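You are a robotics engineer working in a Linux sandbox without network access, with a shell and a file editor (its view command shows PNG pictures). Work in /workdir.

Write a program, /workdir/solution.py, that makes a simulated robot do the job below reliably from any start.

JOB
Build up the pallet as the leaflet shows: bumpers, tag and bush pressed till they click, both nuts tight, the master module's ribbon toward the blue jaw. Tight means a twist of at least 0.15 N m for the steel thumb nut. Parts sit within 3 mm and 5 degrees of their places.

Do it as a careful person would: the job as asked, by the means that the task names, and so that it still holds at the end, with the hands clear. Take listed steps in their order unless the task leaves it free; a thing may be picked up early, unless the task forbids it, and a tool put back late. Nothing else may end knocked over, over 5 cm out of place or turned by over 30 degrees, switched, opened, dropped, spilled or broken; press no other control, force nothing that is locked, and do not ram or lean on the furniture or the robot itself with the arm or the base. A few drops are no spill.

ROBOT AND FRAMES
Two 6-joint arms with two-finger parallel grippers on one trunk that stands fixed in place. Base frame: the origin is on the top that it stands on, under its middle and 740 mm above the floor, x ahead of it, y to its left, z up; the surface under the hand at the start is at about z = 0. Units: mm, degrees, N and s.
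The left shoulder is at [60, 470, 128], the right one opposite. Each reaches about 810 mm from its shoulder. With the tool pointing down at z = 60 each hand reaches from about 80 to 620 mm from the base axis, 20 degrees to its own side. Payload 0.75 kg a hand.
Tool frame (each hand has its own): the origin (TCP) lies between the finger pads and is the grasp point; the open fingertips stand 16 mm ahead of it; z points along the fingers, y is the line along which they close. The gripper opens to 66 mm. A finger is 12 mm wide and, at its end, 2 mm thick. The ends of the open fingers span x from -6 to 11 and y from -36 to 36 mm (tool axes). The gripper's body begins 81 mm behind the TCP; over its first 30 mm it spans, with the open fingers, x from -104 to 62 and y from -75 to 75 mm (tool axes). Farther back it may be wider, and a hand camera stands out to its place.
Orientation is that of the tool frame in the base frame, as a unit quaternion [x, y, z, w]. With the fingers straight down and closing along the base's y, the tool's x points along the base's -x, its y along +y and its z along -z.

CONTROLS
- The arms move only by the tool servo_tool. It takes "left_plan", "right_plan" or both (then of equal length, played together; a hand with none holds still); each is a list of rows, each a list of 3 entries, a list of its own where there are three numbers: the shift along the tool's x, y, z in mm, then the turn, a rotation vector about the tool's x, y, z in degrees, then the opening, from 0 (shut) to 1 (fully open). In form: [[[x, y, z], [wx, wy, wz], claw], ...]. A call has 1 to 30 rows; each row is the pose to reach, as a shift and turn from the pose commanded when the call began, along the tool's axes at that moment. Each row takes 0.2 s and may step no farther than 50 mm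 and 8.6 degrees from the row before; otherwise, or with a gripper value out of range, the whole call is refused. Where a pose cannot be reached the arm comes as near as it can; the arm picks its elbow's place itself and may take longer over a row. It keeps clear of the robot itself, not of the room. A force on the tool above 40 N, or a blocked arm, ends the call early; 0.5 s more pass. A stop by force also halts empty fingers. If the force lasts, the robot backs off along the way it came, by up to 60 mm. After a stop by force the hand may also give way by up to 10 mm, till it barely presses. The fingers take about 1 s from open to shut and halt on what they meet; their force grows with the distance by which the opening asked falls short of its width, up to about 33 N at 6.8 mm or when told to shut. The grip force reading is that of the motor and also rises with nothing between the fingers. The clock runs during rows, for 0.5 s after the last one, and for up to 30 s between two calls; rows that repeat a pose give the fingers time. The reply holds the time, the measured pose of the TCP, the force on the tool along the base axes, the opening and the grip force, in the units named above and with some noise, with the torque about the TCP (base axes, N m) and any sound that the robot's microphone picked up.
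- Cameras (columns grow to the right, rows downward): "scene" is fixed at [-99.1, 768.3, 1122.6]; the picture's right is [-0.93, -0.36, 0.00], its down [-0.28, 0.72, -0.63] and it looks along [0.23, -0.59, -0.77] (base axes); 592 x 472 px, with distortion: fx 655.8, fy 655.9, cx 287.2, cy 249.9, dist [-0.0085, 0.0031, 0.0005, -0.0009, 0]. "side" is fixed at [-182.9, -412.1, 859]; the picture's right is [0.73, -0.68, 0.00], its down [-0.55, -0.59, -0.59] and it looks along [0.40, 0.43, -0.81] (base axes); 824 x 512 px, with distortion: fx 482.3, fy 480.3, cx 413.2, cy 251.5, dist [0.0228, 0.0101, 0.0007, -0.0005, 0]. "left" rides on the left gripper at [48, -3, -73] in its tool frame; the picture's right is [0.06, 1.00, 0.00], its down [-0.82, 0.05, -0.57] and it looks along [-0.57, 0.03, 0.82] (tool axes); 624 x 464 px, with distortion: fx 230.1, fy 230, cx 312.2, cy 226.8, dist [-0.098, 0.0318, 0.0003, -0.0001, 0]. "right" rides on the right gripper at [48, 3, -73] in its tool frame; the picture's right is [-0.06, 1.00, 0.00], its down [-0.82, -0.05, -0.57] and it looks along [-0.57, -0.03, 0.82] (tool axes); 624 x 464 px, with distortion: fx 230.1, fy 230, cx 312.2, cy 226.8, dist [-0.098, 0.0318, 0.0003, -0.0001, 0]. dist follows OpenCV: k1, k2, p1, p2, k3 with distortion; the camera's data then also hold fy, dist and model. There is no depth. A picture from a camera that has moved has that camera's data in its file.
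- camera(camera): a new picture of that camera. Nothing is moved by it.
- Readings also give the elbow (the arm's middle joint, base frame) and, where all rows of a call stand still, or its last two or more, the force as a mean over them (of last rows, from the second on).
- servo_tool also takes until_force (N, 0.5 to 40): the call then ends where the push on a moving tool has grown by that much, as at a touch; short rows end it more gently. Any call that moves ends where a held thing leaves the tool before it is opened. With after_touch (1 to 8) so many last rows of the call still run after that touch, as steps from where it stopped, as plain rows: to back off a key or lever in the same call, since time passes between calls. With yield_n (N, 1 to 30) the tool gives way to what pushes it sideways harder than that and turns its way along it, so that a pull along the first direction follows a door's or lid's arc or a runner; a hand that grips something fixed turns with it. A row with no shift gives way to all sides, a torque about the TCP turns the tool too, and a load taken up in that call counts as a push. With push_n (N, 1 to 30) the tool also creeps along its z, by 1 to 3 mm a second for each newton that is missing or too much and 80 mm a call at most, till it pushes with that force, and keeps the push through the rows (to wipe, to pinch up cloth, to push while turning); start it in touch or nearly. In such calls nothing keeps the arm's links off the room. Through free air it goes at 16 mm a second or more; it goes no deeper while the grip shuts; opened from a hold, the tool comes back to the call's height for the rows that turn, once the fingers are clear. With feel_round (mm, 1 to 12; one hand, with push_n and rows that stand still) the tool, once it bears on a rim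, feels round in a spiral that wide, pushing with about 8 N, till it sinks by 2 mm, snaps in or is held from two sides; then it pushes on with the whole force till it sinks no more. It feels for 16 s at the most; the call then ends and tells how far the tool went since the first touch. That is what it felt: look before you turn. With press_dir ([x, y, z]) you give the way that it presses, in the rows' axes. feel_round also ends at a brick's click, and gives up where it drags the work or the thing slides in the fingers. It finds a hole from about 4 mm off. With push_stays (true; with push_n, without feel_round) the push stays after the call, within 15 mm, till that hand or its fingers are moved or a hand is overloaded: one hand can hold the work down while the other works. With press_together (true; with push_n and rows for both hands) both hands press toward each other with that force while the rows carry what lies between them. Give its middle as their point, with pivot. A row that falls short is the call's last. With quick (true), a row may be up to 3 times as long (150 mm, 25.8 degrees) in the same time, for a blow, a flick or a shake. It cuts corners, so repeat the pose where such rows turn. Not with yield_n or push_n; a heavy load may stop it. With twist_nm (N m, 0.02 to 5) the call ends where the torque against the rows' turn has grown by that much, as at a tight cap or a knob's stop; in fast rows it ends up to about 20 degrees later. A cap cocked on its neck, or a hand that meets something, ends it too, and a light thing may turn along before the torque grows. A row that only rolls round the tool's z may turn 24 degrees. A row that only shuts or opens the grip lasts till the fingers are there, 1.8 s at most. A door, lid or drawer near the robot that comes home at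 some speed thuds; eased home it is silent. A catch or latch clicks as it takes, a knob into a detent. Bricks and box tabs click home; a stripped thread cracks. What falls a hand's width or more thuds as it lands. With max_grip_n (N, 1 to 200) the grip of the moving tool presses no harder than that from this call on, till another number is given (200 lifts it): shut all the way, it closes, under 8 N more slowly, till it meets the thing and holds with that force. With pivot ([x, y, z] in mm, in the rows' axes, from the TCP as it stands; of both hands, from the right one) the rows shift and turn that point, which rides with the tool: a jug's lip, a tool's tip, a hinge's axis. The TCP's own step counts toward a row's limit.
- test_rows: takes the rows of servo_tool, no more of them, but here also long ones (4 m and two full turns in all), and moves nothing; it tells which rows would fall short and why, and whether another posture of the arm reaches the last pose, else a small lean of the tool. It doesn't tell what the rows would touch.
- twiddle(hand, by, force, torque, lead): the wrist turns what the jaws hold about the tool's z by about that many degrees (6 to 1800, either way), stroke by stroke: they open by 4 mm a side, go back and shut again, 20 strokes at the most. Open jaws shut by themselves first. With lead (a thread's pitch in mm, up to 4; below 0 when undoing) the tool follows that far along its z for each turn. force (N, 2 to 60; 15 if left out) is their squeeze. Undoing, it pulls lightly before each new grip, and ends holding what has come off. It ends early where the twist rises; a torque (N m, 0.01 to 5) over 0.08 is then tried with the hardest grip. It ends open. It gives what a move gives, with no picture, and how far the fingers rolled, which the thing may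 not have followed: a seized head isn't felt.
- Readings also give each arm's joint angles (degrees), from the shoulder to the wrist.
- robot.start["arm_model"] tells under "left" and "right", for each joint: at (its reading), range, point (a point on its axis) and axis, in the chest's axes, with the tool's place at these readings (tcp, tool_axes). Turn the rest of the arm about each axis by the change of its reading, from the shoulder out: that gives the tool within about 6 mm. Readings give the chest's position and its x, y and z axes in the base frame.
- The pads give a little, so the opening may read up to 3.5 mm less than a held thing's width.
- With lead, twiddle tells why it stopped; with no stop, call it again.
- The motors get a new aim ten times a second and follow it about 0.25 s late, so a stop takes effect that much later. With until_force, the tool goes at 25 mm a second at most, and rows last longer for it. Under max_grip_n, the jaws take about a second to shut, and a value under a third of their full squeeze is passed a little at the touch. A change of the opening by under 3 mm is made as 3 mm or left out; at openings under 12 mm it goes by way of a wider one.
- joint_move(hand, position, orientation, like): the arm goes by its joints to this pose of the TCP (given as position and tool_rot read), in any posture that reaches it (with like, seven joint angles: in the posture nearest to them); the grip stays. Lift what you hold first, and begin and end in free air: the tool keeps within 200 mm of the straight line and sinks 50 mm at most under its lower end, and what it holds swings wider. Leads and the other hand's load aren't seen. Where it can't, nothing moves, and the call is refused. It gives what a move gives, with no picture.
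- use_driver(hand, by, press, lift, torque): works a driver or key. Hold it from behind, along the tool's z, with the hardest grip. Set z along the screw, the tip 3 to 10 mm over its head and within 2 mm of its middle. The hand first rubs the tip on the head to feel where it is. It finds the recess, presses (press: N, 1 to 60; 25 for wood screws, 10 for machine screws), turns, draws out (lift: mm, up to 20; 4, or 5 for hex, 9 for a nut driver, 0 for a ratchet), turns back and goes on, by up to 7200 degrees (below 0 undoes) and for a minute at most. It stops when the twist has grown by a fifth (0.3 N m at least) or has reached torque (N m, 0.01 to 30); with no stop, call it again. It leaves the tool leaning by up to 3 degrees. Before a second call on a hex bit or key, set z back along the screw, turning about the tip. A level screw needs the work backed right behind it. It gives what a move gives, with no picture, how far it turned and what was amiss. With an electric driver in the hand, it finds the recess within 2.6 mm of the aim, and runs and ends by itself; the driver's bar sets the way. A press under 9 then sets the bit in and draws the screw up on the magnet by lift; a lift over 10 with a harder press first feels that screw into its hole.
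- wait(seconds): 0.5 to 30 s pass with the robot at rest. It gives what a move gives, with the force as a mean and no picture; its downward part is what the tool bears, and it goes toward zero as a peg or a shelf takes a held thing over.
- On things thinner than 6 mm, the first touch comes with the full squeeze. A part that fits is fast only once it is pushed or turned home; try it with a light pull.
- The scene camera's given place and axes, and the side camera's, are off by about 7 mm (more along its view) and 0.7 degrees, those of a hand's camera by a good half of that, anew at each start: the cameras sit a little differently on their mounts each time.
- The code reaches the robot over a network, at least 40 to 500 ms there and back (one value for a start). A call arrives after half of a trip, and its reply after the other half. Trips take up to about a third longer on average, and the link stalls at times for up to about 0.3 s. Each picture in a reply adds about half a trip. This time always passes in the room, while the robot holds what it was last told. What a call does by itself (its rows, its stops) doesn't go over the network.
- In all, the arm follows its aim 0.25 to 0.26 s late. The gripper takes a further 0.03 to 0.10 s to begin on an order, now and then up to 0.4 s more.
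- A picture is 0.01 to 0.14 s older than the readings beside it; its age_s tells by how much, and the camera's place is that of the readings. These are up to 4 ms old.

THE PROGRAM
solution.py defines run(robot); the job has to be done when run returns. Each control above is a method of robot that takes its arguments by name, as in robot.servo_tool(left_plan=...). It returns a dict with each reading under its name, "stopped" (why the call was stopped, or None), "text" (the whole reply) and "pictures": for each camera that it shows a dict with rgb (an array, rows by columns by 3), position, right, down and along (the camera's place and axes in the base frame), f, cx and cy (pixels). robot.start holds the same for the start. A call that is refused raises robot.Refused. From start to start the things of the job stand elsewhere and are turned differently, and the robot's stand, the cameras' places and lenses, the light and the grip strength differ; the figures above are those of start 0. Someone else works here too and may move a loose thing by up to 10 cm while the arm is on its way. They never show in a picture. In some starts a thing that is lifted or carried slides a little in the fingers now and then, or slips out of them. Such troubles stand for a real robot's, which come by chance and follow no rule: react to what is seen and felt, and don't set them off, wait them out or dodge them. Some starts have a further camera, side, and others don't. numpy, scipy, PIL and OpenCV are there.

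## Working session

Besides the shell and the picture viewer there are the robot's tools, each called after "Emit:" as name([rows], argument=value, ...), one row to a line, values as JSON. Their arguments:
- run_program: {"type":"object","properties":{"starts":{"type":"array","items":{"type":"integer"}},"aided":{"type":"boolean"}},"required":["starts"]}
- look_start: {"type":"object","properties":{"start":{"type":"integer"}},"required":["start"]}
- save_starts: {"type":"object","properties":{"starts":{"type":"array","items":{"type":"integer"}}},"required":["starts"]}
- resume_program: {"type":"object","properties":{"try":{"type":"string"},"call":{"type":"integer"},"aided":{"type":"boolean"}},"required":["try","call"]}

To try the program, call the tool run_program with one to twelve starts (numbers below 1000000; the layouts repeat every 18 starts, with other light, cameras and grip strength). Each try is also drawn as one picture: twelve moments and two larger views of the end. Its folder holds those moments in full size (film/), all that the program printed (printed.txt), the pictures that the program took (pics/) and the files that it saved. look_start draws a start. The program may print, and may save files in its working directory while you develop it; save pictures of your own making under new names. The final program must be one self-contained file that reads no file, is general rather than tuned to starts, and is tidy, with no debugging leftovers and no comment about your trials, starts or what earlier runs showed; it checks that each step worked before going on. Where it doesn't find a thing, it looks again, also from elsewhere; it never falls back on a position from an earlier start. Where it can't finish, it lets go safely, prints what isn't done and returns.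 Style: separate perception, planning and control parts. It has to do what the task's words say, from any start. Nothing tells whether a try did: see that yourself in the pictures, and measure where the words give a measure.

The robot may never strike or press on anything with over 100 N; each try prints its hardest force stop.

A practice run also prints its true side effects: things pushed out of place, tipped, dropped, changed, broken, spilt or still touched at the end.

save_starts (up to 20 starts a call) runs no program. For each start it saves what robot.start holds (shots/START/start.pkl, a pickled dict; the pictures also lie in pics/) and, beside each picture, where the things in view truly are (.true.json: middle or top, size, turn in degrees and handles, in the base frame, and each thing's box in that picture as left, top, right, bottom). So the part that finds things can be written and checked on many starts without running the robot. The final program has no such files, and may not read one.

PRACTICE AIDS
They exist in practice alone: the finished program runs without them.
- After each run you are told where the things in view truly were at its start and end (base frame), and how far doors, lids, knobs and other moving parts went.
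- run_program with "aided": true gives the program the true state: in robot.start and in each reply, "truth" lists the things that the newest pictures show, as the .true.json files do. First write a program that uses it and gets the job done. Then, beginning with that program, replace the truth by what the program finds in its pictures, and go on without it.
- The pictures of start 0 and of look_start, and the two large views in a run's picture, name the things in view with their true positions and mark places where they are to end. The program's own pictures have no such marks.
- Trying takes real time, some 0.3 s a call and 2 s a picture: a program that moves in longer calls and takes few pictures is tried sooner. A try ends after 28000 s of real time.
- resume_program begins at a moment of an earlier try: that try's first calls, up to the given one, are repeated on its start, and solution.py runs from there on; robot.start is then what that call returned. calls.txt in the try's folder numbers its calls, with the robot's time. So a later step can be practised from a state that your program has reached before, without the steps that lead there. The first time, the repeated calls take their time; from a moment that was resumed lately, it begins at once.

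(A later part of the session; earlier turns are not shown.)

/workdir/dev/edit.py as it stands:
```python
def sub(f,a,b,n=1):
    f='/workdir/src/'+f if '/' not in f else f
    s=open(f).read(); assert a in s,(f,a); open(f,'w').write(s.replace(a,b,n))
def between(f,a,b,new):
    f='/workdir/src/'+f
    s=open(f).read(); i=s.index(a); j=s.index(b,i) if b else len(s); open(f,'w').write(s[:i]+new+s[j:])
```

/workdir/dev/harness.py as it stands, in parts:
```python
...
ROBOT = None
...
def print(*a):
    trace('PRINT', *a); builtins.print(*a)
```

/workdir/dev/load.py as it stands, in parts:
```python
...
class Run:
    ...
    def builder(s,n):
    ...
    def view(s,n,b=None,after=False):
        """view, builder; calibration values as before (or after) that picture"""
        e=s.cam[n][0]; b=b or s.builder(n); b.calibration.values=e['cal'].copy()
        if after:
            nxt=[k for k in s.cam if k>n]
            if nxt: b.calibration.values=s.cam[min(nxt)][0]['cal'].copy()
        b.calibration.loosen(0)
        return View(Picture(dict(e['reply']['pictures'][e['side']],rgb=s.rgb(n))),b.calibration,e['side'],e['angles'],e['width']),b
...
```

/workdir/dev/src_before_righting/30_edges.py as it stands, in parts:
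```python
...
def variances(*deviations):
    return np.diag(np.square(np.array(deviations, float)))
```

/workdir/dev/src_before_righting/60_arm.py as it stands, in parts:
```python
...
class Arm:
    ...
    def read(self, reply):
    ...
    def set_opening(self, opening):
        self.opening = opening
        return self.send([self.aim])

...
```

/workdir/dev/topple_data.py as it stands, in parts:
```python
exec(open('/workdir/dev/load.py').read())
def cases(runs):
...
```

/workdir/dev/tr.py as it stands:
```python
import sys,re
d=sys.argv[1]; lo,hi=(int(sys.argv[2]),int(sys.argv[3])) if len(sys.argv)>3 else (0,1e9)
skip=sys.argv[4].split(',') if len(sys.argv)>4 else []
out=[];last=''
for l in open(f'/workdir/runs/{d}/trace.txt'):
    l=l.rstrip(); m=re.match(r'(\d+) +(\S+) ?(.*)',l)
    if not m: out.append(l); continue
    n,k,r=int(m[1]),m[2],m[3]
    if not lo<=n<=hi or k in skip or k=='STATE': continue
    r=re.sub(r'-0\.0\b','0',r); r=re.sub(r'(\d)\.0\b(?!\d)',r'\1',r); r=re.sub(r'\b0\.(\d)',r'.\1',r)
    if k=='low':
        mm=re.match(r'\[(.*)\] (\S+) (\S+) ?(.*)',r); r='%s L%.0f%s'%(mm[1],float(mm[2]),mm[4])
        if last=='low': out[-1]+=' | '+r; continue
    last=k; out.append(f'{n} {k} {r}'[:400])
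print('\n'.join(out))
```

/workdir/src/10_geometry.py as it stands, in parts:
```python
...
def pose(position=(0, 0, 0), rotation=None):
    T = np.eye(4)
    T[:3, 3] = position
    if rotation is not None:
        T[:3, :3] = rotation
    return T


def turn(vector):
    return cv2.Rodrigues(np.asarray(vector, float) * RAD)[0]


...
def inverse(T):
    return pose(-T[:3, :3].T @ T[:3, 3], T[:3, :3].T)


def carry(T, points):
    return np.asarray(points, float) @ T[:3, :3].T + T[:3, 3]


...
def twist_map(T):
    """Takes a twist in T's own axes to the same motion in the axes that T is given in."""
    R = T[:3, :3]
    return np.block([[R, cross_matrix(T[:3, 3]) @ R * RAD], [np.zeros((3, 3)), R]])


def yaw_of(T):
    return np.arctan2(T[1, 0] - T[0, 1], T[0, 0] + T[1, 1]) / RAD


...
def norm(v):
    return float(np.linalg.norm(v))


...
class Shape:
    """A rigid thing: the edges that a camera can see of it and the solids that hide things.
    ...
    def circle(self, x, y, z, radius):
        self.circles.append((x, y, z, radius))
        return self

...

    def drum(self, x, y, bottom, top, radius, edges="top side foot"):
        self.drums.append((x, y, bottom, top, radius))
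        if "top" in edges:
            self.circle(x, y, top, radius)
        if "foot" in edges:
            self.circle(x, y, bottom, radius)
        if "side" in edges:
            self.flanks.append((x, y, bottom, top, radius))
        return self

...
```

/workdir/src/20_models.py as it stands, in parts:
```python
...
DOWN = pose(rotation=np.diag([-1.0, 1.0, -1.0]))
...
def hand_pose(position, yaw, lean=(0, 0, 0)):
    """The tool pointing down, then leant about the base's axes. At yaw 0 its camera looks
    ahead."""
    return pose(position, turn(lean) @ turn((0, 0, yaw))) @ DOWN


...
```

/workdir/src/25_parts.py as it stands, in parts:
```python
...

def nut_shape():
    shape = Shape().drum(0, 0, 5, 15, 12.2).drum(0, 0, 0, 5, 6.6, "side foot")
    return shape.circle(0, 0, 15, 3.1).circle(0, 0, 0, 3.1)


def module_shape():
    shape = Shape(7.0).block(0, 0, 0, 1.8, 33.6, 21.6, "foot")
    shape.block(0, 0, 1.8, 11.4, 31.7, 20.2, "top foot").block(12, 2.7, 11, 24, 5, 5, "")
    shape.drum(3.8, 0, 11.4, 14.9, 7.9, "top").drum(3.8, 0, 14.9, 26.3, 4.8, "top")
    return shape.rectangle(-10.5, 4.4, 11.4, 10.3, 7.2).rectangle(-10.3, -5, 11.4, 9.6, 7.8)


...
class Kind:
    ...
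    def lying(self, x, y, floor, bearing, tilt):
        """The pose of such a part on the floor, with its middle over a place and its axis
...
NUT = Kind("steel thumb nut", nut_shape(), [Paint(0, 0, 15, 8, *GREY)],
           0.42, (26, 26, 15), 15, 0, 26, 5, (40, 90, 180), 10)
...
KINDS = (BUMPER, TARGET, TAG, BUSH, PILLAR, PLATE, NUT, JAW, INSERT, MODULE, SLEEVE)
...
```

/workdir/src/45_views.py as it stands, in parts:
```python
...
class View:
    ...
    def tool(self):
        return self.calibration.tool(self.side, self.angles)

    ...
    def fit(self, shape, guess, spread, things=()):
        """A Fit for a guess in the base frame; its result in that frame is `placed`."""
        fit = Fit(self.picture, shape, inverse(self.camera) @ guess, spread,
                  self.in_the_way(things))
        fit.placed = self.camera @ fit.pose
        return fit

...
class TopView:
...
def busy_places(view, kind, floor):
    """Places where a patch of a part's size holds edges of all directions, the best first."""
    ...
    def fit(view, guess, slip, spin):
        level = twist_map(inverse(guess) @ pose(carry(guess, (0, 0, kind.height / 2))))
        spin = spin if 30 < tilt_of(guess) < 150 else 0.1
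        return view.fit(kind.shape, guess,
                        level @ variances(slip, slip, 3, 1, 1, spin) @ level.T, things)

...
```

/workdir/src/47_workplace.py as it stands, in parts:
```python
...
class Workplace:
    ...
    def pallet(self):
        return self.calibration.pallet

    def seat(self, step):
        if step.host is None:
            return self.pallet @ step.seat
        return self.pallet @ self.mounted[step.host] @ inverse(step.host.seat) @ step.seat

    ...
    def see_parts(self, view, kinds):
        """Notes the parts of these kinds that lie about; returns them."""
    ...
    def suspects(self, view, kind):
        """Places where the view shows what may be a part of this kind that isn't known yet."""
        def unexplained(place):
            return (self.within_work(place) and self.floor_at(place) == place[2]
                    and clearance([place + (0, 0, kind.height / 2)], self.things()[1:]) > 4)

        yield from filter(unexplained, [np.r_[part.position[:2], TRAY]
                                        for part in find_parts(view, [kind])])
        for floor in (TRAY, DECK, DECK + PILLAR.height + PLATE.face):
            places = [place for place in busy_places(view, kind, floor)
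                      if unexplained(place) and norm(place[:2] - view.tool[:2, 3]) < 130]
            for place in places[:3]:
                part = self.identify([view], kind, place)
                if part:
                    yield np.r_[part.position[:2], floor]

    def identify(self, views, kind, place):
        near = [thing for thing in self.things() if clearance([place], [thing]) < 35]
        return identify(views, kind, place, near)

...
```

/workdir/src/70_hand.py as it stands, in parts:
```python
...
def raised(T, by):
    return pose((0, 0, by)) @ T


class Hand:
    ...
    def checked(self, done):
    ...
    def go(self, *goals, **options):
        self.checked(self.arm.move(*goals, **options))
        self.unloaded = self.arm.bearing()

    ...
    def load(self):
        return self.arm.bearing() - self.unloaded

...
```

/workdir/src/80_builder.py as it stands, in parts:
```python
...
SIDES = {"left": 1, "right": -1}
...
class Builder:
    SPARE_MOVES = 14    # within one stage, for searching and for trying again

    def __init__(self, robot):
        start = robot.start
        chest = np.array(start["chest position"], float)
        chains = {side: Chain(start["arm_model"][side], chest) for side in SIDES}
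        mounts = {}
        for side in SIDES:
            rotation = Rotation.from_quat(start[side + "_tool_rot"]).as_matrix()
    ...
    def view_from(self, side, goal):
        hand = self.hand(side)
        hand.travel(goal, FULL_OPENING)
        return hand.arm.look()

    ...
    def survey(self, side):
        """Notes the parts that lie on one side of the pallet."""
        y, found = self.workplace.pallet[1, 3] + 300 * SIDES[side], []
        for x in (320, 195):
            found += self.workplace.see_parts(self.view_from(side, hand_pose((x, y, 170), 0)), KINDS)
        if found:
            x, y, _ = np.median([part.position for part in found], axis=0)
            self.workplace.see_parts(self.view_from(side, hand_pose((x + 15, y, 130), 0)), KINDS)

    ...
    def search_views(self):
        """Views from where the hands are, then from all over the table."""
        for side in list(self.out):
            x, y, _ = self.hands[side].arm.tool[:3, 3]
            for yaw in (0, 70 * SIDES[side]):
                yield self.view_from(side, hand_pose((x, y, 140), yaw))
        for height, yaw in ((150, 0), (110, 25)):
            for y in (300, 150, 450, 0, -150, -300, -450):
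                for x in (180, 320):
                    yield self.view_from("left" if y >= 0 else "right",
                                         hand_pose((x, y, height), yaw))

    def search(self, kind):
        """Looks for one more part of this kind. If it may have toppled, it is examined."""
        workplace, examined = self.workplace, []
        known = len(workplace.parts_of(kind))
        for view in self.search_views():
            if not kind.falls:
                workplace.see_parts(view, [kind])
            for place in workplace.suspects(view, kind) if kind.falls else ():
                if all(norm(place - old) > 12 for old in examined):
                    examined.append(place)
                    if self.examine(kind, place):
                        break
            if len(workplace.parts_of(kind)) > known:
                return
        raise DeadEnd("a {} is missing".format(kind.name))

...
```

```bash
cd /workdir; python3 dev/tr.py 030_start31 84 240 found,loose | cut -c1-250; python3 dev/tr.py 030_start22 88 240 found,loose | cut -c1-250
```

```text
86 identify [148.5 -248.3 3] 178.94 -.00 (103 101 101) (.59 .74 .70) 38.45
86 bores .19
86 PRINT found [148.5 -248.3 8.2] 179 0 .68 truth (152.00 -245.00 12.00) 180
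86 PRINT righting right 180 43 109.56 105.00 [142.1 -251.7] 0
88 again steel thumb nut .53 135 [3.5 1 2.4 1.3 .5 0]
90 again steel thumb nut .37 149 [-.8 -.1 1.4 .2 .4 0]
91 low .1 -.1 2.3 .1 L0 | .1 .4 .3 .1 L-0
93 closed .00 [-.5 .2 -.5 .1 0 -.2]
94 PRINT SETBACK the fingers didn't close on the steel thumb nut
103 identify [159.1 -248.4 3] 179.12 -.00 (103 101 101) (.60 .73 .73) 39.14
103 bores .20
103 PRINT found [159.1 -248.4 8.6] 179 0 .69 truth (163.00 -246.00 12.00) 180
103 PRINT righting right 0 32 107.68 105.00 [142.1 -251.7] 0
105 again steel thumb nut .77 88 [.5 .7 -.8 .6 -.4 0]
107 again steel thumb nut .71 108 [.2 0 .7 .3 -.1 0]
108 low 1.3 .3 2.5 -.3 L0 | 0 .1 .6 -.1 L1 | -.2 .2 -.2 .1 L0
111 closed 23.90 [-.5 .3 .2 .3 0 -.3]
116 held (.67 .70) 121 [.5 .3 .9 -.1 .5 0]
117 low 1 .5 23.9 .4 L0 | -.1 .1 22.3 .2 L-1 | -.3 -.5 20 0 L4
124 identify [84.7 -190.4 3] 39.04 -148.18 (61) (.45) 9.04
124 bores 1.05
124 identify [84.2 -311.6 3] .76 .00 (56) (.68) 21.39
124 bores 1.00
124 identify [84.2 -252.8 3] .14 .00 (47) (.75) 21.31
124 bores 1.00
126 identify [84.8 -310.5 3] .89 .00 (53) (.57) 14.54
126 bores False
133 identify [85 -311.5 3] 1.38 -.01 (79 79 77) (.67 .59 .51) 22.78
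133 bores 1.00
133 identify [84.2 -253.3 3] .29 .00 (56) (.63) 18.65
133 bores 1.01
136 identify [137.1 343.5 3] 92.59 -167.76 (76) (.52) 16.99
136 bores False
140 identify [264.9 221.4 3] 89.62 -13.29 (61) (.47) 10.61
140 bores False
148 identify [268.5 220.2 3] 89.80 -58.14 (46) (.51) 9.89
148 bores False
148 identify [148 18.4 14] 92.94 -179.83 (63) (.58) 17.56
148 bores False
154 identify [161.1 29.1 14] 1.17 -.00 (53 54 54) (.71 .75 .73) 22.96
154 bores 1.01
154 identify [148 72 14] 92.76 179.64 (77) (.57) 20.92
154 bores False
162 identify [261.4 218.5 3] 90.25 175.29 (71) (.43) 9.40
162 bores False
162 identify [373.9 154.1 3] 90.97 102.95 (67) (.56) 17.40
162 bores False
170 identify [274.7 -1.4 14] 39.58 -27.34 (62) (.48) 11.37
170 bores False
176 identify [275.6 2.6 14] 38.94 170.06 (77 69 72) (.53 .54 .41) 14.14
176 bores 1.02
176 identify [161.8 24.3 14] 38.09 -126.72 (61) (.63) 19.94
176 bores 1.02
176 identify [147.7 -60.2 14] 92.44 179.96 (81) (.45) 11.84
176 bores False
186 identify [257.2 -113 3] 89.10 -.08 (67) (.56) 17.30
186 bores False
193 identify [279.3 .2 14] .26 -.00 (56) (.56) 14.72
193 bores 1.02
195 identify [148.4 -249.4 3] 88.96 2.20 (67) (.62) 21.33
195 bores False
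201 identify [147.7 -250.6 3] 89.97 -.02 (100 104 104) (.56 .51 .57) 25.11
201 bores .56
201 PRINT found [147.6 -250.4 7.8] 90 0 .54 truth (153.00 -250.00 17.00) 90
201 PRINT righting right 180 43 25.88 15.00 [147.4 -251.7] 0
203 again steel thumb nut .51 106 [-2.4 .5 .5 -.6 1.6 0]
205 again steel thumb nut .58 121 [-.3 -.2 .8 0 .6 0]
206 low .8 1.2 2.4 -.4 L0 | .5 0 0 -.2 L0
208 closed 24.30 [.1 .3 -.3 .2 .1 0]
212 held (.71 .73) 109 [1.2 0 -1.7 .4 1.1 0]
213 low .3 0 24.1 -.1 L0 | -.1 .2 21.3 -.1 L-0 | -.2 0 19.6 -.1 L-0 | -.2 .8 18.2 .2 L5
229 identify [146.3 -248.1 3] .58 -.00 (77 77 77) (.73 .69 .73) 32.11
229 bores .18
229 PRINT found [146.2 -247.9 .5] 1 0 .72 truth (151.00 -248.00 12.00) 0
230 PRINT The pallet is built up.
92 identify [274.3 -424.3 3] 179.56 -.00 (99 99 99) (.73 .78 .73) 44.53
92 bores .21
92 PRINT found [274.3 -424.3 7.7] 180 0 .75 truth (273.00 -426.00 12.00) 180
92 PRINT righting right 0 32 107.95 105.00 [274.2 -431.2] 90
94 again steel thumb nut .83 81 [-1.9 .8 -3.2 0 0 0]
96 again steel thumb nut .75 101 [.1 0 .3 -.1 -.2 0]
97 low -.3 .7 3.7 .1 L0 | .1 -.6 0 -.3 L0
99 closed 24.00 [1 .4 .2 -.4 -.1 .2]
103 held (.74 .77) 113 [-1.4 .1 1.4 .3 .2 0]
104 low -.4 -.5 23.6 -.2 L0 | -.6 1.1 21.9 -.1 L-0 | -.8 1.3 20.1 .3 L8
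112 identify [276 -421.4 3] 90.06 89.39 (76) (.76) 34.86
112 bores False
118 identify [274.6 -420.7 3] 89.68 91.04 (96 97 96) (.54 .53 .47) 20.42
118 bores .53
118 PRINT found [273.8 -420.3 10.8] 90 91 .51 truth (271.00 -421.00 17.00) 90
118 PRINT righting right 180 43 22.50 15.00 [273.2 -422.3] -60
121 again steel thumb nut .55 98 [3.6 -.9 -1.3 .6 .6 0]
123 again steel thumb nut .45 116 [-1.5 .1 .6 0 .1 0]
124 low 1.7 .2 2.1 .2 L0 | 0 -.3 .4 .1 L0
126 closed 24.30 [-.4 -.8 .8 -.2 -.1 .1]
131 held (.68 .69) 124 [-1.4 0 1.9 -.2 2.2 0]
132 low -.2 .3 25.1 .1 L0 | .3 -.3 22.8 0 L1 | -.2 0 20.1 -.3 L0 | 0 .3 18.6 .3 L0 | .4 .3 17.8 .3 L15
148 identify [272.3 -427.4 3] 1.88 -.01 (75 76 74) (.63 .66 .76) 28.63
148 bores .21
148 PRINT found [272.2 -427.3 3.9] 2 0 .68 truth (270.00 -427.00 12.00) 0
149 PRINT The pallet is built up.
```

```bash
cd /workdir; grep loose runs/030_start31/trace.txt | cut -c1-700; cat > /tmp/a.py <<'E'
exec(open('/workdir/dev/load.py').read())
def resting(kind,placed,shift,spin):
    M=twist_map(inverse(placed)@pose(carry(placed,(0,0,kind.height/2))))
    return M@variances(shift,shift,6,1,1,spin)@M.T
C=[]
for d in ('030_start22','030_start31','030_start30'):
    R=Run(d)
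    for n,l in R.lines:
        if 'PRINT found' in l:
            w=l.replace('[','').replace(']','').split(); pos=np.array(w[3:6],float); tilt=min((0,90,180),key=lambda a:abs(a-float(w[6]))); bearing=float(w[7])
            ks=[k for k in R.cam if k<=n][-3:]; b=R.builder(n)
            C.append((d,tilt,bearing,pos,[R.view(k,copy.deepcopy(b))[0] for k in ks]))
for top,foot,side,hub,hole in ((12.2,12.2,12.2,6.6,3.1),(12.2,12.7,12.7,6.6,3.1),(12.2,12.7,12.7,6.9,3.2),(12.2,12.5,12.7,6.9,3.2),(12.4,12.7,12.7,6.9,3.2)):
    sh=Shape().drum(0,0,5,15,min(top,foot),'').circle(0,0,15,top).circle(0,0,5,foot).drum(0,0,0,5,hub,"side foot").circle(0,0,15,3.1).circle(0,0,0,hole); sh.flanks.append((0,0,5,15,side))
    print(top,foot,side,hub,hole); out=[]
    for d,tilt,bearing,pos,views in C:
        g=NUT.lying(*pos[:2],4,bearing,tilt); fs=[v.fit(sh,g,resting(NUT,g,3,3 if tilt==90 else .1)) for v in views]
        out.append('%s/%d: %.1f %.2f'%(d[-2:],tilt,np.mean([(carry(f.placed,(0,0,7.5))-carry(g,(0,0,7.5)))[2] for f in fs]),np.mean([f.support for f in fs])))
    print('   ',' | '.join(out))
E
python3 /tmp/a.py
```

```text
37 loose ((insert [216.4 -161.2 2.6] 0.91) (target [149.3 -145.7 1.3] 0.95) ( block [216.3 -231.2 2.9] 0.90) (mb nut [149.4 -251.7 -1.0] 0.93) (module [215.9 -298.2 3.1] 0.61) (pillar [149.4 -311.2 2.6] 0.77) ( plate [313.1 288.9 5.7] 0.76) (bumper [185.4 273.1 3.3] 0.89) (ta tag [199.1 212.5 4.6] 0.80) (bumper [173.1 330.3 3.1] 0.75) (pillar [237.0 344.4 2.5] 0.79) (sleeve [265.9 215.3 0.1] 0.70) (mb nut [249.3 285.1 5.9] 0.55))
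12.2 12.2 12.2 6.6 3.1
    22/180: 4.2 0.75 | 22/90: -1.3 0.52 | 22/0: -0.1 0.69 | 31/180: 3.7 0.68 | 31/180: 3.7 0.69 | 31/90: 0.7 0.54 | 31/0: -2.5 0.71 | 30/180: 2.9 0.65
12.2 12.7 12.7 6.6 3.1
    22/180: 1.1 0.72 | 22/90: -1.5 0.58 | 22/0: -1.2 0.68 | 31/180: -0.1 0.67 | 31/180: -0.1 0.67 | 31/90: -2.5 0.58 | 31/0: -3.2 0.71 | 30/180: -0.3 0.62
12.2 12.7 12.7 6.9 3.2
    22/180: 0.5 0.76 | 22/90: -1.5 0.57 | 22/0: -1.2 0.68 | 31/180: -0.6 0.70 | 31/180: -0.5 0.70 | 31/90: -2.6 0.59 | 31/0: -3.2 0.71 | 30/180: -0.5 0.64
12.2 12.5 12.7 6.9 3.2
    22/180: 1.8 0.77 | 22/90: -1.3 0.56 | 22/0: -0.7 0.68 | 31/180: 0.8 0.69 | 31/180: 0.8 0.70 | 31/90: -2.3 0.58 | 31/0: -2.7 0.71 | 30/180: 0.5 0.66
12.4 12.7 12.7 6.9 3.2
    22/180: -0.1 0.77 | 22/90: -2.1 0.56 | 22/0: -2.8 0.68 | 31/180: -1.0 0.70 | 31/180: -0.8 0.71 | 31/90: -2.9 0.59 | 31/0: -4.5 0.72 | 30/180: -1.1 0.65
```

```bash
cd /workdir; python3 - <<'E'
exec(open('dev/edit.py').read())
between('25_parts.py','def nut_shape','def module_shape','''def nut_shape():
    shape = Shape().drum(0, 0, 5, 15, 12.55, "side foot").drum(0, 0, 0, 5, 6.9, "side foot")
    return shape.circle(0, 0, 15, 12.2).circle(0, 0, 15, 3.1).circle(0, 0, 0, 3.2)


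''')
between('47_workplace.py','''            places = [place for place in busy_places''','''                part = self.identify([view]''','''            places = [place for place in busy_places(view, kind, floor)
                      if unexplained(place) and distance(place) < 130]
            for place in sorted(places[:8], key=distance)[:4]:
''')
sub('47_workplace.py','''        yield from filter(unexplained''','''        def distance(place):
            return norm(place[:2] - view.tool[:2, 3])

        yield from filter(unexplained''')
between('80_builder.py','''        y, found = self.workplace.pallet[1, 3] + 300''','''        if found:''','''        y, found = self.workplace.pallet[1, 3] + 300 * SIDES[side], []
        for x, lean in self.SWEEP:
            view = self.view_from(side, hand_pose((x, y, 170), 0, (0, lean, 0)))
            found += self.workplace.see_parts(view, KINDS)
''')
between('80_builder.py','''                for x in (180, 320):''','''    def search(self''','''                for x, lean in self.SWEEP:
                    yield self.view_from("left" if y >= 0 else "right",
                                         hand_pose((x, y, height), yaw, (0, lean, 0)))

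''')
sub('80_builder.py','''    SPARE_MOVES = ''','''    SWEEP = ((320, 0), (215, 0), (185, 14))     # x and lean of views that cover the table's depth
    SPARE_MOVES = ''')
E
cat > dev/exp_drop.py <<'E'

# full job, but the first nut that is carried to a seat is let fall on the way (at the chosen moment)
_insert=Hand.insert; DROPPED=[]
def insert(self,step,seat_turn):
    if step.kind is NUT and not DROPPED:
        DROPPED.append(1); k=int(ROBOT.start['left_position'][0]*10)%3; o=self.held.origin[:3,3]; s=self.workplace.seat(step)[:3,3]
        share,height,tilt=((0,25,30),(0.15,45,40),(0.85,75,30))[k]; p=o+share*(s-o); print('DROP',k)
        T=self.arm.tool; yaw=yaw_of(T@DOWN); self.go(raised(T,60))
        self.go(hand_pose((p[0],p[1],height+25),yaw)@pose(rotation=turn((0,-tilt,0))))
        self.arm.set_opening(45); self.arm.set_opening(0); self.checked(True)
    _insert(self,step,seat_turn)
Hand.insert=insert
E
dev/build.sh dev/harness.py dev/exp_drop.py
```

```text
(no output)
```

Emit:
run_program(starts=[22,25,28,29,30,31,33,34], aided=true)

```text
start 22: the program ran to its end; ended at 1151 s after 790 calls; force stops 0; side effects: none; picture: runs/031_start22/film.png
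truly, at the start (base frame, mm): switch target middle [256.0, -320.0, 10.0], turned 8.0 degrees; spacer pillar middle [211.0, 241.0, 14.0], turned -102.0 degrees; spacer pillar middle [280.0, -483.0, 14.0], turned -82.0 degrees; nest plate middle [258.0, 159.0, 13.0], turned -102.0 degrees; nest insert middle [324.0, -325.0, 11.0], turned -82.0 degrees; jaw block middle [334.0, -394.0, 15.0], turned -82.0 degrees; master module middle [344.0, -460.0, 18.0], turned 98.0 degrees; lens sleeve middle [184.0, 114.0, 16.0], turned -102.0 degrees; corner bumper middle [148.0, 255.0, 11.0], turned -102.0 degrees; corner bumper middle [216.0, -492.0, 11.0], turned -82.0 degrees; corner bumper middle [135.0, 198.0, 11.0], turned -102.0 degrees; corner bumper middle [207.0, -435.0, 11.0], turned -82.0 degrees; steel thumb nut middle [198.0, 183.0, 12.0], turned -102.0 degrees; steel thumb nut middle [271.0, -423.0, 12.0], turned -82.0 degrees; data tag middle [122.0, 138.0, 11.0], turned -102.0 degrees; sleeve bush middle [198.0, -374.0, 11.0], turned -82.0 degrees
truly, at the end (base frame, mm): switch target middle [214.0, -128.0, 20.0], turned 90.0 degrees; spacer pillar middle [272.0, -45.0, 24.0], turned -102.0 degrees; spacer pillar middle [271.0, -161.0, 24.0], turned -80.0 degrees; nest plate middle [272.0, -103.0, 42.0], turned -91.0 degrees; nest insert middle [273.0, -91.0, 49.0], turned -91.0 degrees; jaw block middle [272.0, -122.0, 52.0], turned -91.0 degrees; master module middle [273.0, -90.0, 66.0], turned -91.0 degrees; lens sleeve middle [330.0, -103.0, 29.0], turned -116.0 degrees; corner bumper middle [206.0, -36.0, 21.0], turned -118.0 degrees; corner bumper middle [338.0, -37.0, 21.0], turned -36.0 degrees; corner bumper middle [205.0, -168.0, 21.0],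 turned -176.0 degrees; corner bumper middle [337.0, -169.0, 21.0], turned -156.0 degrees; steel thumb nut middle [272.0, -44.0, 49.0], turned -117.0 degrees; steel thumb nut middle [272.0, -160.0, 49.0], turned 89.0 degrees; data tag middle [214.0, -76.0, 21.0], turned -108.0 degrees; sleeve bush middle [330.0, -103.0, 21.0], turned -98.0 degrees
DROP 1
Trying again: the steel thumb nut slipped out of the fingers
The pallet is built up.

start 25: the program ran to its end; ended at 1224 s after 761 calls; force stops 0; side effects: none; picture: runs/031_start25/film.png
truly, at the start (base frame, mm): switch target middle [243.0, -143.0, 10.0], turned -3.0 degrees; spacer pillar middle [311.0, 384.0, 14.0], turned -90.0 degrees; spacer pillar middle [235.0, -308.0, 14.0], turned -93.0 degrees; nest plate middle [374.0, 314.0, 13.0], turned -90.0 degrees; nest insert middle [309.0, -161.0, 11.0], turned -93.0 degrees; jaw block middle [306.0, -231.0, 15.0], turned -93.0 degrees; master module middle [303.0, -298.0, 18.0], turned 87.0 degrees; lens sleeve middle [311.0, 254.0, 16.0], turned -90.0 degrees; corner bumper middle [246.0, 384.0, 11.0], turned -90.0 degrees; corner bumper middle [170.0, -304.0, 11.0], turned -93.0 degrees; corner bumper middle [246.0, 326.0, 11.0], turned -90.0 degrees; corner bumper middle [173.0, -246.0, 11.0], turned -93.0 degrees; steel thumb nut middle [311.0, 324.0, 12.0], turned -90.0 degrees; steel thumb nut middle [238.0, -248.0, 12.0], turned -93.0 degrees; data tag middle [246.0, 264.0, 11.0], turned -90.0 degrees; sleeve bush middle [176.0, -184.0, 11.0], turned -93.0 degrees
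truly, at the end (base frame, mm): switch target middle [212.0, 31.0, 20.0], turned -90.0 degrees; spacer pillar middle [269.0, -1.0, 24.0], turned -93.0 degrees; nest plate middle [270.0, 56.0, 42.0], turned -90.0 degrees; nest insert middle [269.0, 69.0, 49.0], turned -90.0 degrees; jaw block middle [270.0, 37.0, 52.0], turned -90.0 degrees; master module middle [270.0, 68.0, 66.0], turned -90.0 degrees; lens sleeve middle [328.0, 57.0, 29.0], turned -90.0 degrees; corner bumper middle [336.0, 123.0, 21.0], turned -90.0 degrees; corner bumper middle [336.0, -9.0, 21.0], turned -123.0 degrees; corner bumper middle [204.0, -9.0, 21.0], turned -89.0 degrees; corner bumper middle [204.0, 123.0, 21.0], turned -2.0 degrees; steel thumb nut middle [270.0, 115.0, 49.0], turned -128.0 degrees; steel thumb nut middle [270.0, -1.0, 49.0], turned -116.0 degrees; data tag middle [212.0, 83.0, 21.0], turned -106.0 degrees; sleeve bush middle [328.0, 57.0, 21.0], turned -76.0 degrees; white kit tray middle [316.0, 299.0, 4.0], turned -90.0 degrees
DROP 1
Trying again: the steel thumb nut slipped out of the fingers
The pallet is built up.

start 28: the program ran to its end; ended at 519 s after 354 calls; force stops 1, the hardest at 60 N; side effects: none; picture: runs/031_start28/film.png
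truly, at the start (base frame, mm): switch target middle [271.0, -140.0, 10.0], turned -11.0 degrees; spacer pillar middle [278.0, 423.0, 14.0], turned -97.0 degrees; spacer pillar middle [238.0, -302.0, 14.0], turned -101.0 degrees; nest plate middle [332.0, 346.0, 13.0], turned -97.0 degrees; nest insert middle [333.0, -168.0, 11.0], turned -101.0 degrees; jaw block middle [320.0, -237.0, 15.0], turned -101.0 degrees; master module middle [306.0, -302.0, 18.0], turned 79.0 degrees; lens sleeve middle [262.0, 294.0, 16.0], turned -97.0 degrees; corner bumper middle [214.0, 431.0, 11.0], turned -97.0 degrees; corner bumper middle [174.0, -289.0, 11.0], turned -101.0 degrees; corner bumper middle [207.0, 373.0, 11.0], turned -97.0 degrees; corner bumper middle [186.0, -232.0, 11.0], turned -101.0 degrees; steel thumb nut middle [271.0, 363.0, 12.0], turned -97.0 degrees; steel thumb nut middle [250.0, -243.0, 12.0], turned -101.0 degrees; data tag middle [199.0, 312.0, 11.0], turned -97.0 degrees; sleeve bush middle [198.0, -171.0, 11.0], turned -101.0 degrees
truly, at the end (base frame, mm): switch target middle [167.0, 24.0, 20.0], turned -90.0 degrees; spacer pillar middle [225.0, -8.0, 24.0], turned -97.0 degrees; spacer pillar middle [63.0, -37.0, 10.0], turned -130.0 degrees; nest plate middle [332.0, 346.0, 13.0], turned -97.0 degrees; nest insert middle [333.0, -168.0, 11.0], turned -101.0 degrees; jaw block middle [320.0, -237.0, 15.0], turned -101.0 degrees; master module middle [306.0, -302.0, 18.0], turned 79.0 degrees; lens sleeve middle [262.0, 294.0, 16.0], turned -97.0 degrees; corner bumper middle [291.0, 116.0, 21.0], turned -55.0 degrees; corner bumper middle [159.0, -16.0, 21.0], turned -102.0 degrees; corner bumper middle [159.0, 116.0, 21.0], turned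 37.0 degrees; corner bumper middle [291.0, -16.0, 21.0], turned -101.0 degrees; steel thumb nut middle [271.0, 363.0, 12.0], turned -97.0 degrees; steel thumb nut middle [250.0, -243.0, 12.0], turned -101.0 degrees; data tag middle [167.0, 76.0, 21.0], turned -112.0 degrees; sleeve bush middle [283.0, 50.0, 21.0], turned -103.0 degrees
Trying again: the spacer pillar isn't where it was seen
Trying again: the left arm fell short of its goal
Trying again: the left arm fell short of its goal
Trying again: the left arm fell short of its goal
Trying again: the left arm fell short of its goal
Trying again: the left arm fell short of its goal
Trying again: the left arm fell short of its goal
Trying again: the left arm fell short of its goal
Trying again: the left arm fell short of its goal
Trying again: the left arm fell short of its goal
Trying again: the left arm fell short of its goal
Trying again: the left arm fell short of its goal
Trying again: the left arm fell short of its goal
Trying again: the left arm fell short of its goal
Trying again: the left arm fell short of its goal
Trying again: the left arm fell short of its goal
Trying again: the left arm fell short of its goal
Giving up: too many setbacks
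While withdrawing: the arm was stopped by a force
Not done: spacer pillar at (-58, 0), nest plate at (0, 0), steel thumb nut at (-58, 0), steel thumb nut at (58, 0), nest insert at (-11.75, 0), jaw block at (19.25, 0), master module at (-11.75, 0), lens sleeve at (0, 58)

start 29: the program ran to its end; ended at 1646 s after 915 calls; force stops 0; side effects: none; picture: runs/031_start29/film.png
truly, at the start (base frame, mm): switch target middle [259.0, -93.0, 10.0], turned 17.0 degrees; spacer pillar middle [328.0, 468.0, 14.0], turned -95.0 degrees; spacer pillar middle [307.0, -251.0, 14.0], turned -73.0 degrees; nest plate middle [385.0, 393.0, 13.0], turned -95.0 degrees; nest insert middle [328.0, -88.0, 11.0], turned -73.0 degrees; jaw block middle [348.0, -155.0, 15.0], turned -73.0 degrees; master module middle [368.0, -219.0, 18.0], turned 107.0 degrees; lens sleeve middle [317.0, 338.0, 16.0], turned -95.0 degrees; corner bumper middle [263.0, 473.0, 11.0], turned -95.0 degrees; corner bumper middle [245.0, -270.0, 11.0], turned -73.0 degrees; corner bumper middle [258.0, 415.0, 11.0], turned -95.0 degrees; corner bumper middle [228.0, -214.0, 11.0], turned -73.0 degrees; steel thumb nut middle [323.0, 408.0, 12.0], turned -95.0 degrees; steel thumb nut middle [290.0, -193.0, 12.0], turned -73.0 degrees; data tag middle [253.0, 354.0, 11.0], turned -95.0 degrees; sleeve bush middle [210.0, -155.0, 11.0], turned -73.0 degrees
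truly, at the end (base frame, mm): switch target middle [212.0, 78.0, 20.0], turned 89.0 degrees; spacer pillar middle [271.0, 161.0, 24.0], turned -96.0 degrees; spacer pillar middle [269.0, 45.0, 24.0], turned -75.0 degrees; nest plate middle [269.0, 103.0, 42.0], turned -91.0 degrees; nest insert middle [270.0, 115.0, 49.0], turned -90.0 degrees; jaw block middle [269.0, 84.0, 52.0], turned -91.0 degrees; master module middle [270.0, 115.0, 66.0], turned -91.0 degrees; lens sleeve middle [327.0, 103.0, 29.0], turned -96.0 degrees; corner bumper middle [204.0, 170.0, 21.0], turned -96.0 degrees; corner bumper middle [335.0, 36.0, 21.0], turned -74.0 degrees; corner bumper middle [203.0, 38.0, 21.0], turned -96.0 degrees; corner bumper middle [336.0, 168.0, 21.0], turned -44.0 degrees; steel thumb nut middle [270.0, 161.0, 49.0], turned -146.0 degrees; steel thumb nut middle [269.0, 45.0, 49.0], turned -75.0 degrees; data tag middle [212.0, 129.0, 21.0], turned -127.0 degrees; sleeve bush middle [328.0, 102.0, 21.0], turned 15.0 degrees
DROP 1
Trying again: the steel thumb nut slipped out of the fingers
The pallet is built up.

start 30: the program ran to its end; ended at 1165 s after 740 calls; force stops 0; side effects: none; picture: runs/031_start30/film.png
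truly, at the start (base frame, mm): switch target middle [312.0, -215.0, 10.0], turned -28.0 degrees; spacer pillar middle [243.0, 369.0, 14.0], turned -85.0 degrees; spacer pillar middle [235.0, -361.0, 14.0], turned -118.0 degrees; nest plate middle [312.0, 305.0, 13.0], turned -85.0 degrees; nest insert middle [364.0, -259.0, 11.0], turned -118.0 degrees; jaw block middle [332.0, -321.0, 15.0], turned -118.0 degrees; master module middle [301.0, -381.0, 18.0], turned 62.0 degrees; lens sleeve middle [254.0, 240.0, 16.0], turned -85.0 degrees; corner bumper middle [179.0, 364.0, 11.0], turned -85.0 degrees; corner bumper middle [178.0, -331.0, 11.0], turned -118.0 degrees; corner bumper middle [183.0, 306.0, 11.0], turned -85.0 degrees; corner bumper middle [205.0, -280.0, 11.0], turned -118.0 degrees; steel thumb nut middle [248.0, 309.0, 12.0], turned -85.0 degrees; steel thumb nut middle [263.0, -308.0, 12.0], turned -118.0 degrees; data tag middle [189.0, 244.0, 11.0], turned -85.0 degrees; sleeve bush middle [233.0, -225.0, 11.0], turned -118.0 degrees
truly, at the end (base frame, mm): switch target middle [216.0, -28.0, 20.0], turned -90.0 degrees; spacer pillar middle [273.0, 57.0, 24.0], turned -84.0 degrees; spacer pillar middle [274.0, -59.0, 24.0], turned -116.0 degrees; nest plate middle [273.0, -1.0, 42.0], turned -89.0 degrees; nest insert middle [272.0, 12.0, 49.0], turned -89.0 degrees; jaw block middle [273.0, -20.0, 52.0], turned -89.0 degrees; master module middle [272.0, 11.0, 66.0], turned -89.0 degrees; lens sleeve middle [331.0, -1.0, 29.0], turned -83.0 degrees; corner bumper middle [207.0, 64.0, 21.0], turned 110.0 degrees; corner bumper middle [340.0, -67.0, 21.0], turned 168.0 degrees; corner bumper middle [339.0, 65.0, 21.0], turned -85.0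 degrees; corner bumper middle [208.0, -68.0, 21.0], turned -102.0 degrees; steel thumb nut middle [273.0, 57.0, 49.0], turned -107.0 degrees; steel thumb nut middle [274.0, -59.0, 49.0], turned -50.0 degrees; data tag middle [215.0, 24.0, 21.0], turned -84.0 degrees; sleeve bush middle [331.0, -1.0, 21.0], turned -116.0 degrees
DROP 2
Trying again: the steel thumb nut slipped out of the fingers
The pallet is built up.

start 31: the program ran to its end; ended at 1018 s after 558 calls; force stops 0; side effects: none; picture: runs/031_start31/film.png
truly, at the start (base frame, mm): switch target middle [154.0, -146.0, 10.0], turned 0.0 degrees; spacer pillar middle [240.0, 345.0, 14.0], turned -77.0 degrees; spacer pillar middle [154.0, -311.0, 14.0], turned -90.0 degrees; nest plate middle [317.0, 291.0, 13.0], turned -77.0 degrees; nest insert middle [221.0, -160.0, 11.0], turned -90.0 degrees; jaw block middle [221.0, -230.0, 15.0], turned -90.0 degrees; master module middle [221.0, -297.0, 18.0], turned 90.0 degrees; lens sleeve middle [269.0, 219.0, 16.0], turned -77.0 degrees; corner bumper middle [177.0, 331.0, 11.0], turned -77.0 degrees; corner bumper middle [89.0, -311.0, 11.0], turned -90.0 degrees; corner bumper middle [189.0, 275.0, 11.0], turned -77.0 degrees; corner bumper middle [89.0, -253.0, 11.0], turned -90.0 degrees; steel thumb nut middle [253.0, 287.0, 12.0], turned -77.0 degrees; steel thumb nut middle [154.0, -251.0, 12.0], turned -90.0 degrees; data tag middle [203.0, 214.0, 11.0], turned -77.0 degrees; sleeve bush middle [89.0, -191.0, 11.0], turned -90.0 degrees
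truly, at the end (base frame, mm): switch target middle [167.0, -26.0, 20.0], turned -90.0 degrees; spacer pillar middle [226.0, 58.0, 24.0], turned -78.0 degrees; spacer pillar middle [225.0, -58.0, 24.0], turned 180.0 degrees; nest plate middle [226.0, 0.0, 43.0], turned -90.0 degrees; nest insert middle [221.0, -160.0, 11.0], turned -90.0 degrees; jaw block middle [221.0, -230.0, 15.0], turned -90.0 degrees; master module middle [221.0, -297.0, 18.0], turned 90.0 degrees; lens sleeve middle [268.0, 219.0, 16.0], turned -77.0 degrees; corner bumper middle [291.0, 66.0, 21.0], turned -70.0 degrees; corner bumper middle [291.0, -66.0, 21.0], turned 150.0 degrees; corner bumper middle [159.0, 66.0, 21.0], turned -108.0 degrees; corner bumper middle [159.0, -66.0, 21.0], turned -89.0 degrees; steel thumb nut middle [253.0, 287.0, 12.0], turned -77.0 degrees; steel thumb nut middle [245.0, -90.0, 14.0], turned -17.0 degrees; data tag middle [167.0, 26.0, 21.0], turned -93.0 degrees; sleeve bush middle [283.0, 0.0, 21.0], turned -90.0 degrees
Trying again: the corner bumper isn't where it was seen
DROP 2
Trying again: the steel thumb nut slipped out of the fingers
Giving up: a steel thumb nut is missing
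Not done: steel thumb nut at (-58, 0), steel thumb nut at (58, 0), nest insert at (-11.75, 0), jaw block at (19.25, 0), master module at (-11.75, 0), lens sleeve at (0, 58)

start 33: the program ran to its end; ended at 724 s after 465 calls; force stops 0; side effects: none; picture: runs/031_start33/film.png
truly, at the start (base frame, mm): switch target middle [249.0, -308.0, 10.0], turned 19.0 degrees; spacer pillar middle [197.0, 246.0, 14.0], turned -69.0 degrees; spacer pillar middle [301.0, -465.0, 14.0], turned -71.0 degrees; nest plate middle [281.0, 203.0, 13.0], turned -69.0 degrees; nest insert middle [317.0, -301.0, 11.0], turned -71.0 degrees; jaw block middle [339.0, -368.0, 15.0], turned -71.0 degrees; master module middle [361.0, -431.0, 18.0], turned 109.0 degrees; lens sleeve middle [244.0, 125.0, 16.0], turned -69.0 degrees; corner bumper middle [136.0, 223.0, 11.0], turned -69.0 degrees; corner bumper middle [240.0, -485.0, 11.0], turned -71.0 degrees; corner bumper middle [157.0, 169.0, 11.0], turned -69.0 degrees; corner bumper middle [221.0, -430.0, 11.0], turned -71.0 degrees; steel thumb nut middle [219.0, 190.0, 12.0], turned -69.0 degrees; steel thumb nut middle [282.0, -408.0, 12.0], turned -71.0 degrees; data tag middle [179.0, 111.0, 11.0], turned -69.0 degrees; sleeve bush middle [201.0, -372.0, 11.0], turned -71.0 degrees
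truly, at the end (base frame, mm): switch target middle [218.0, -126.0, 20.0], turned -90.0 degrees; spacer pillar middle [275.0, -42.0, 24.0], turned -68.0 degrees; spacer pillar middle [275.0, -158.0, 24.0], turned -73.0 degrees; nest plate middle [252.0, -91.0, 40.0], turned -90.0 degrees; nest insert middle [317.0, -301.0, 11.0], turned -71.0 degrees; jaw block middle [339.0, -368.0, 15.0], turned -71.0 degrees; master module middle [361.0, -431.0, 18.0], turned 109.0 degrees; lens sleeve middle [244.0, 125.0, 16.0], turned -69.0 degrees; corner bumper middle [209.0, -34.0, 21.0], turned -85.0 degrees; corner bumper middle [341.0, -166.0, 21.0], turned -87.0 degrees; corner bumper middle [341.0, -34.0, 21.0], turned -84.0 degrees; corner bumper middle [209.0, -166.0, 21.0], turned 137.0 degrees; steel thumb nut middle [219.0, 190.0, 12.0], turned -69.0 degrees; steel thumb nut middle [282.0, -408.0, 12.0], turned -71.0 degrees; data tag middle [217.0, -74.0, 21.0], turned -69.0 degrees; sleeve bush middle [333.0, -100.0, 21.0], turned -87.0 degrees
Trying again: the nest plate slipped out of the fingers
Giving up: a nest plate is missing
Not done: nest plate at (0, 0), steel thumb nut at (-58, 0), steel thumb nut at (58, 0), nest insert at (-11.75, 0), jaw block at (19.25, 0), master module at (-11.75, 0), lens sleeve at (0, 58)

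start 34: the program ran to its end; ended at 1187 s after 796 calls; force stops 0; side effects: none; picture: runs/031_start34/film.png
truly, at the start (base frame, mm): switch target middle [286.0, -202.0, 10.0], turned -2.0 degrees; spacer pillar middle [216.0, 290.0, 14.0], turned -115.0 degrees; spacer pillar middle [281.0, -367.0, 14.0], turned -92.0 degrees; nest plate middle [244.0, 200.0, 13.0], turned -115.0 degrees; nest insert middle [352.0, -218.0, 11.0], turned -92.0 degrees; jaw block middle [351.0, -288.0, 15.0], turned -92.0 degrees; master module middle [349.0, -355.0, 18.0], turned 88.0 degrees; lens sleeve middle [161.0, 172.0, 16.0], turned -115.0 degrees; corner bumper middle [157.0, 317.0, 11.0], turned -115.0 degrees; corner bumper middle [216.0, -365.0, 11.0], turned -92.0 degrees; corner bumper middle [132.0, 265.0, 11.0], turned -115.0 degrees; corner bumper middle [218.0, -307.0, 11.0], turned -92.0 degrees; steel thumb nut middle [191.0, 236.0, 12.0], turned -115.0 degrees; steel thumb nut middle [283.0, -307.0, 12.0], turned -92.0 degrees; data tag middle [106.0, 208.0, 11.0], turned -115.0 degrees; sleeve bush middle [220.0, -245.0, 11.0], turned -92.0 degrees
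truly, at the end (base frame, mm): switch target middle [166.0, -78.0, 20.0], turned -90.0 degrees; spacer pillar middle [224.0, -110.0, 24.0], turned 7.0 degrees; spacer pillar middle [222.0, 5.0, 24.0], turned -92.0 degrees; nest plate middle [224.0, -53.0, 42.0], turned -89.0 degrees; nest insert middle [223.0, -41.0, 49.0], turned -89.0 degrees; jaw block middle [224.0, -72.0, 52.0], turned -89.0 degrees; master module middle [224.0, -40.0, 66.0], turned -89.0 degrees; lens sleeve middle [281.0, -51.0, 29.0], turned -114.0 degrees; corner bumper middle [288.0, 15.0, 21.0], turned -40.0 degrees; corner bumper middle [290.0, -117.0, 21.0], turned -121.0 degrees; corner bumper middle [156.0, 13.0, 21.0], turned -144.0 degrees; corner bumper middle [158.0, -119.0, 21.0], turned -61.0 degrees; steel thumb nut middle [224.0, -110.0, 49.0], turned 2.0 degrees; steel thumb nut middle [222.0, 6.0, 49.0], turned -143.0 degrees; data tag middle [165.0, -27.0, 21.0], turned -115.0 degrees; sleeve bush middle [281.0, -51.0, 21.0], turned -89.0 degrees
Trying again: the spacer pillar isn't where it was seen
DROP 1
Trying again: the steel thumb nut slipped out of the fingers
The pallet is built up.
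```

```bash
cd /workdir && wc -l src/* && ls runs 2>/dev/null | tail -20; ls
```

```text
   289 src/10_geometry.py
    49 src/20_models.py
   184 src/25_parts.py
   181 src/30_edges.py
   105 src/40_calibration.py
   250 src/45_views.py
   238 src/47_workplace.py
   259 src/50_planning.py
   193 src/60_arm.py
   289 src/70_hand.py
   262 src/80_builder.py
  2299 total
028_start22
028_start25
028_start28
028_start29
029_start22
029_start25
029_start28
029_start30
030_start22
030_start25
030_start30
030_start31
031_start22
031_start25
031_start28
031_start29
031_start30
031_start31
031_start33
031_start34
dev
pics
runs
shots
solution.py
src
start0
```

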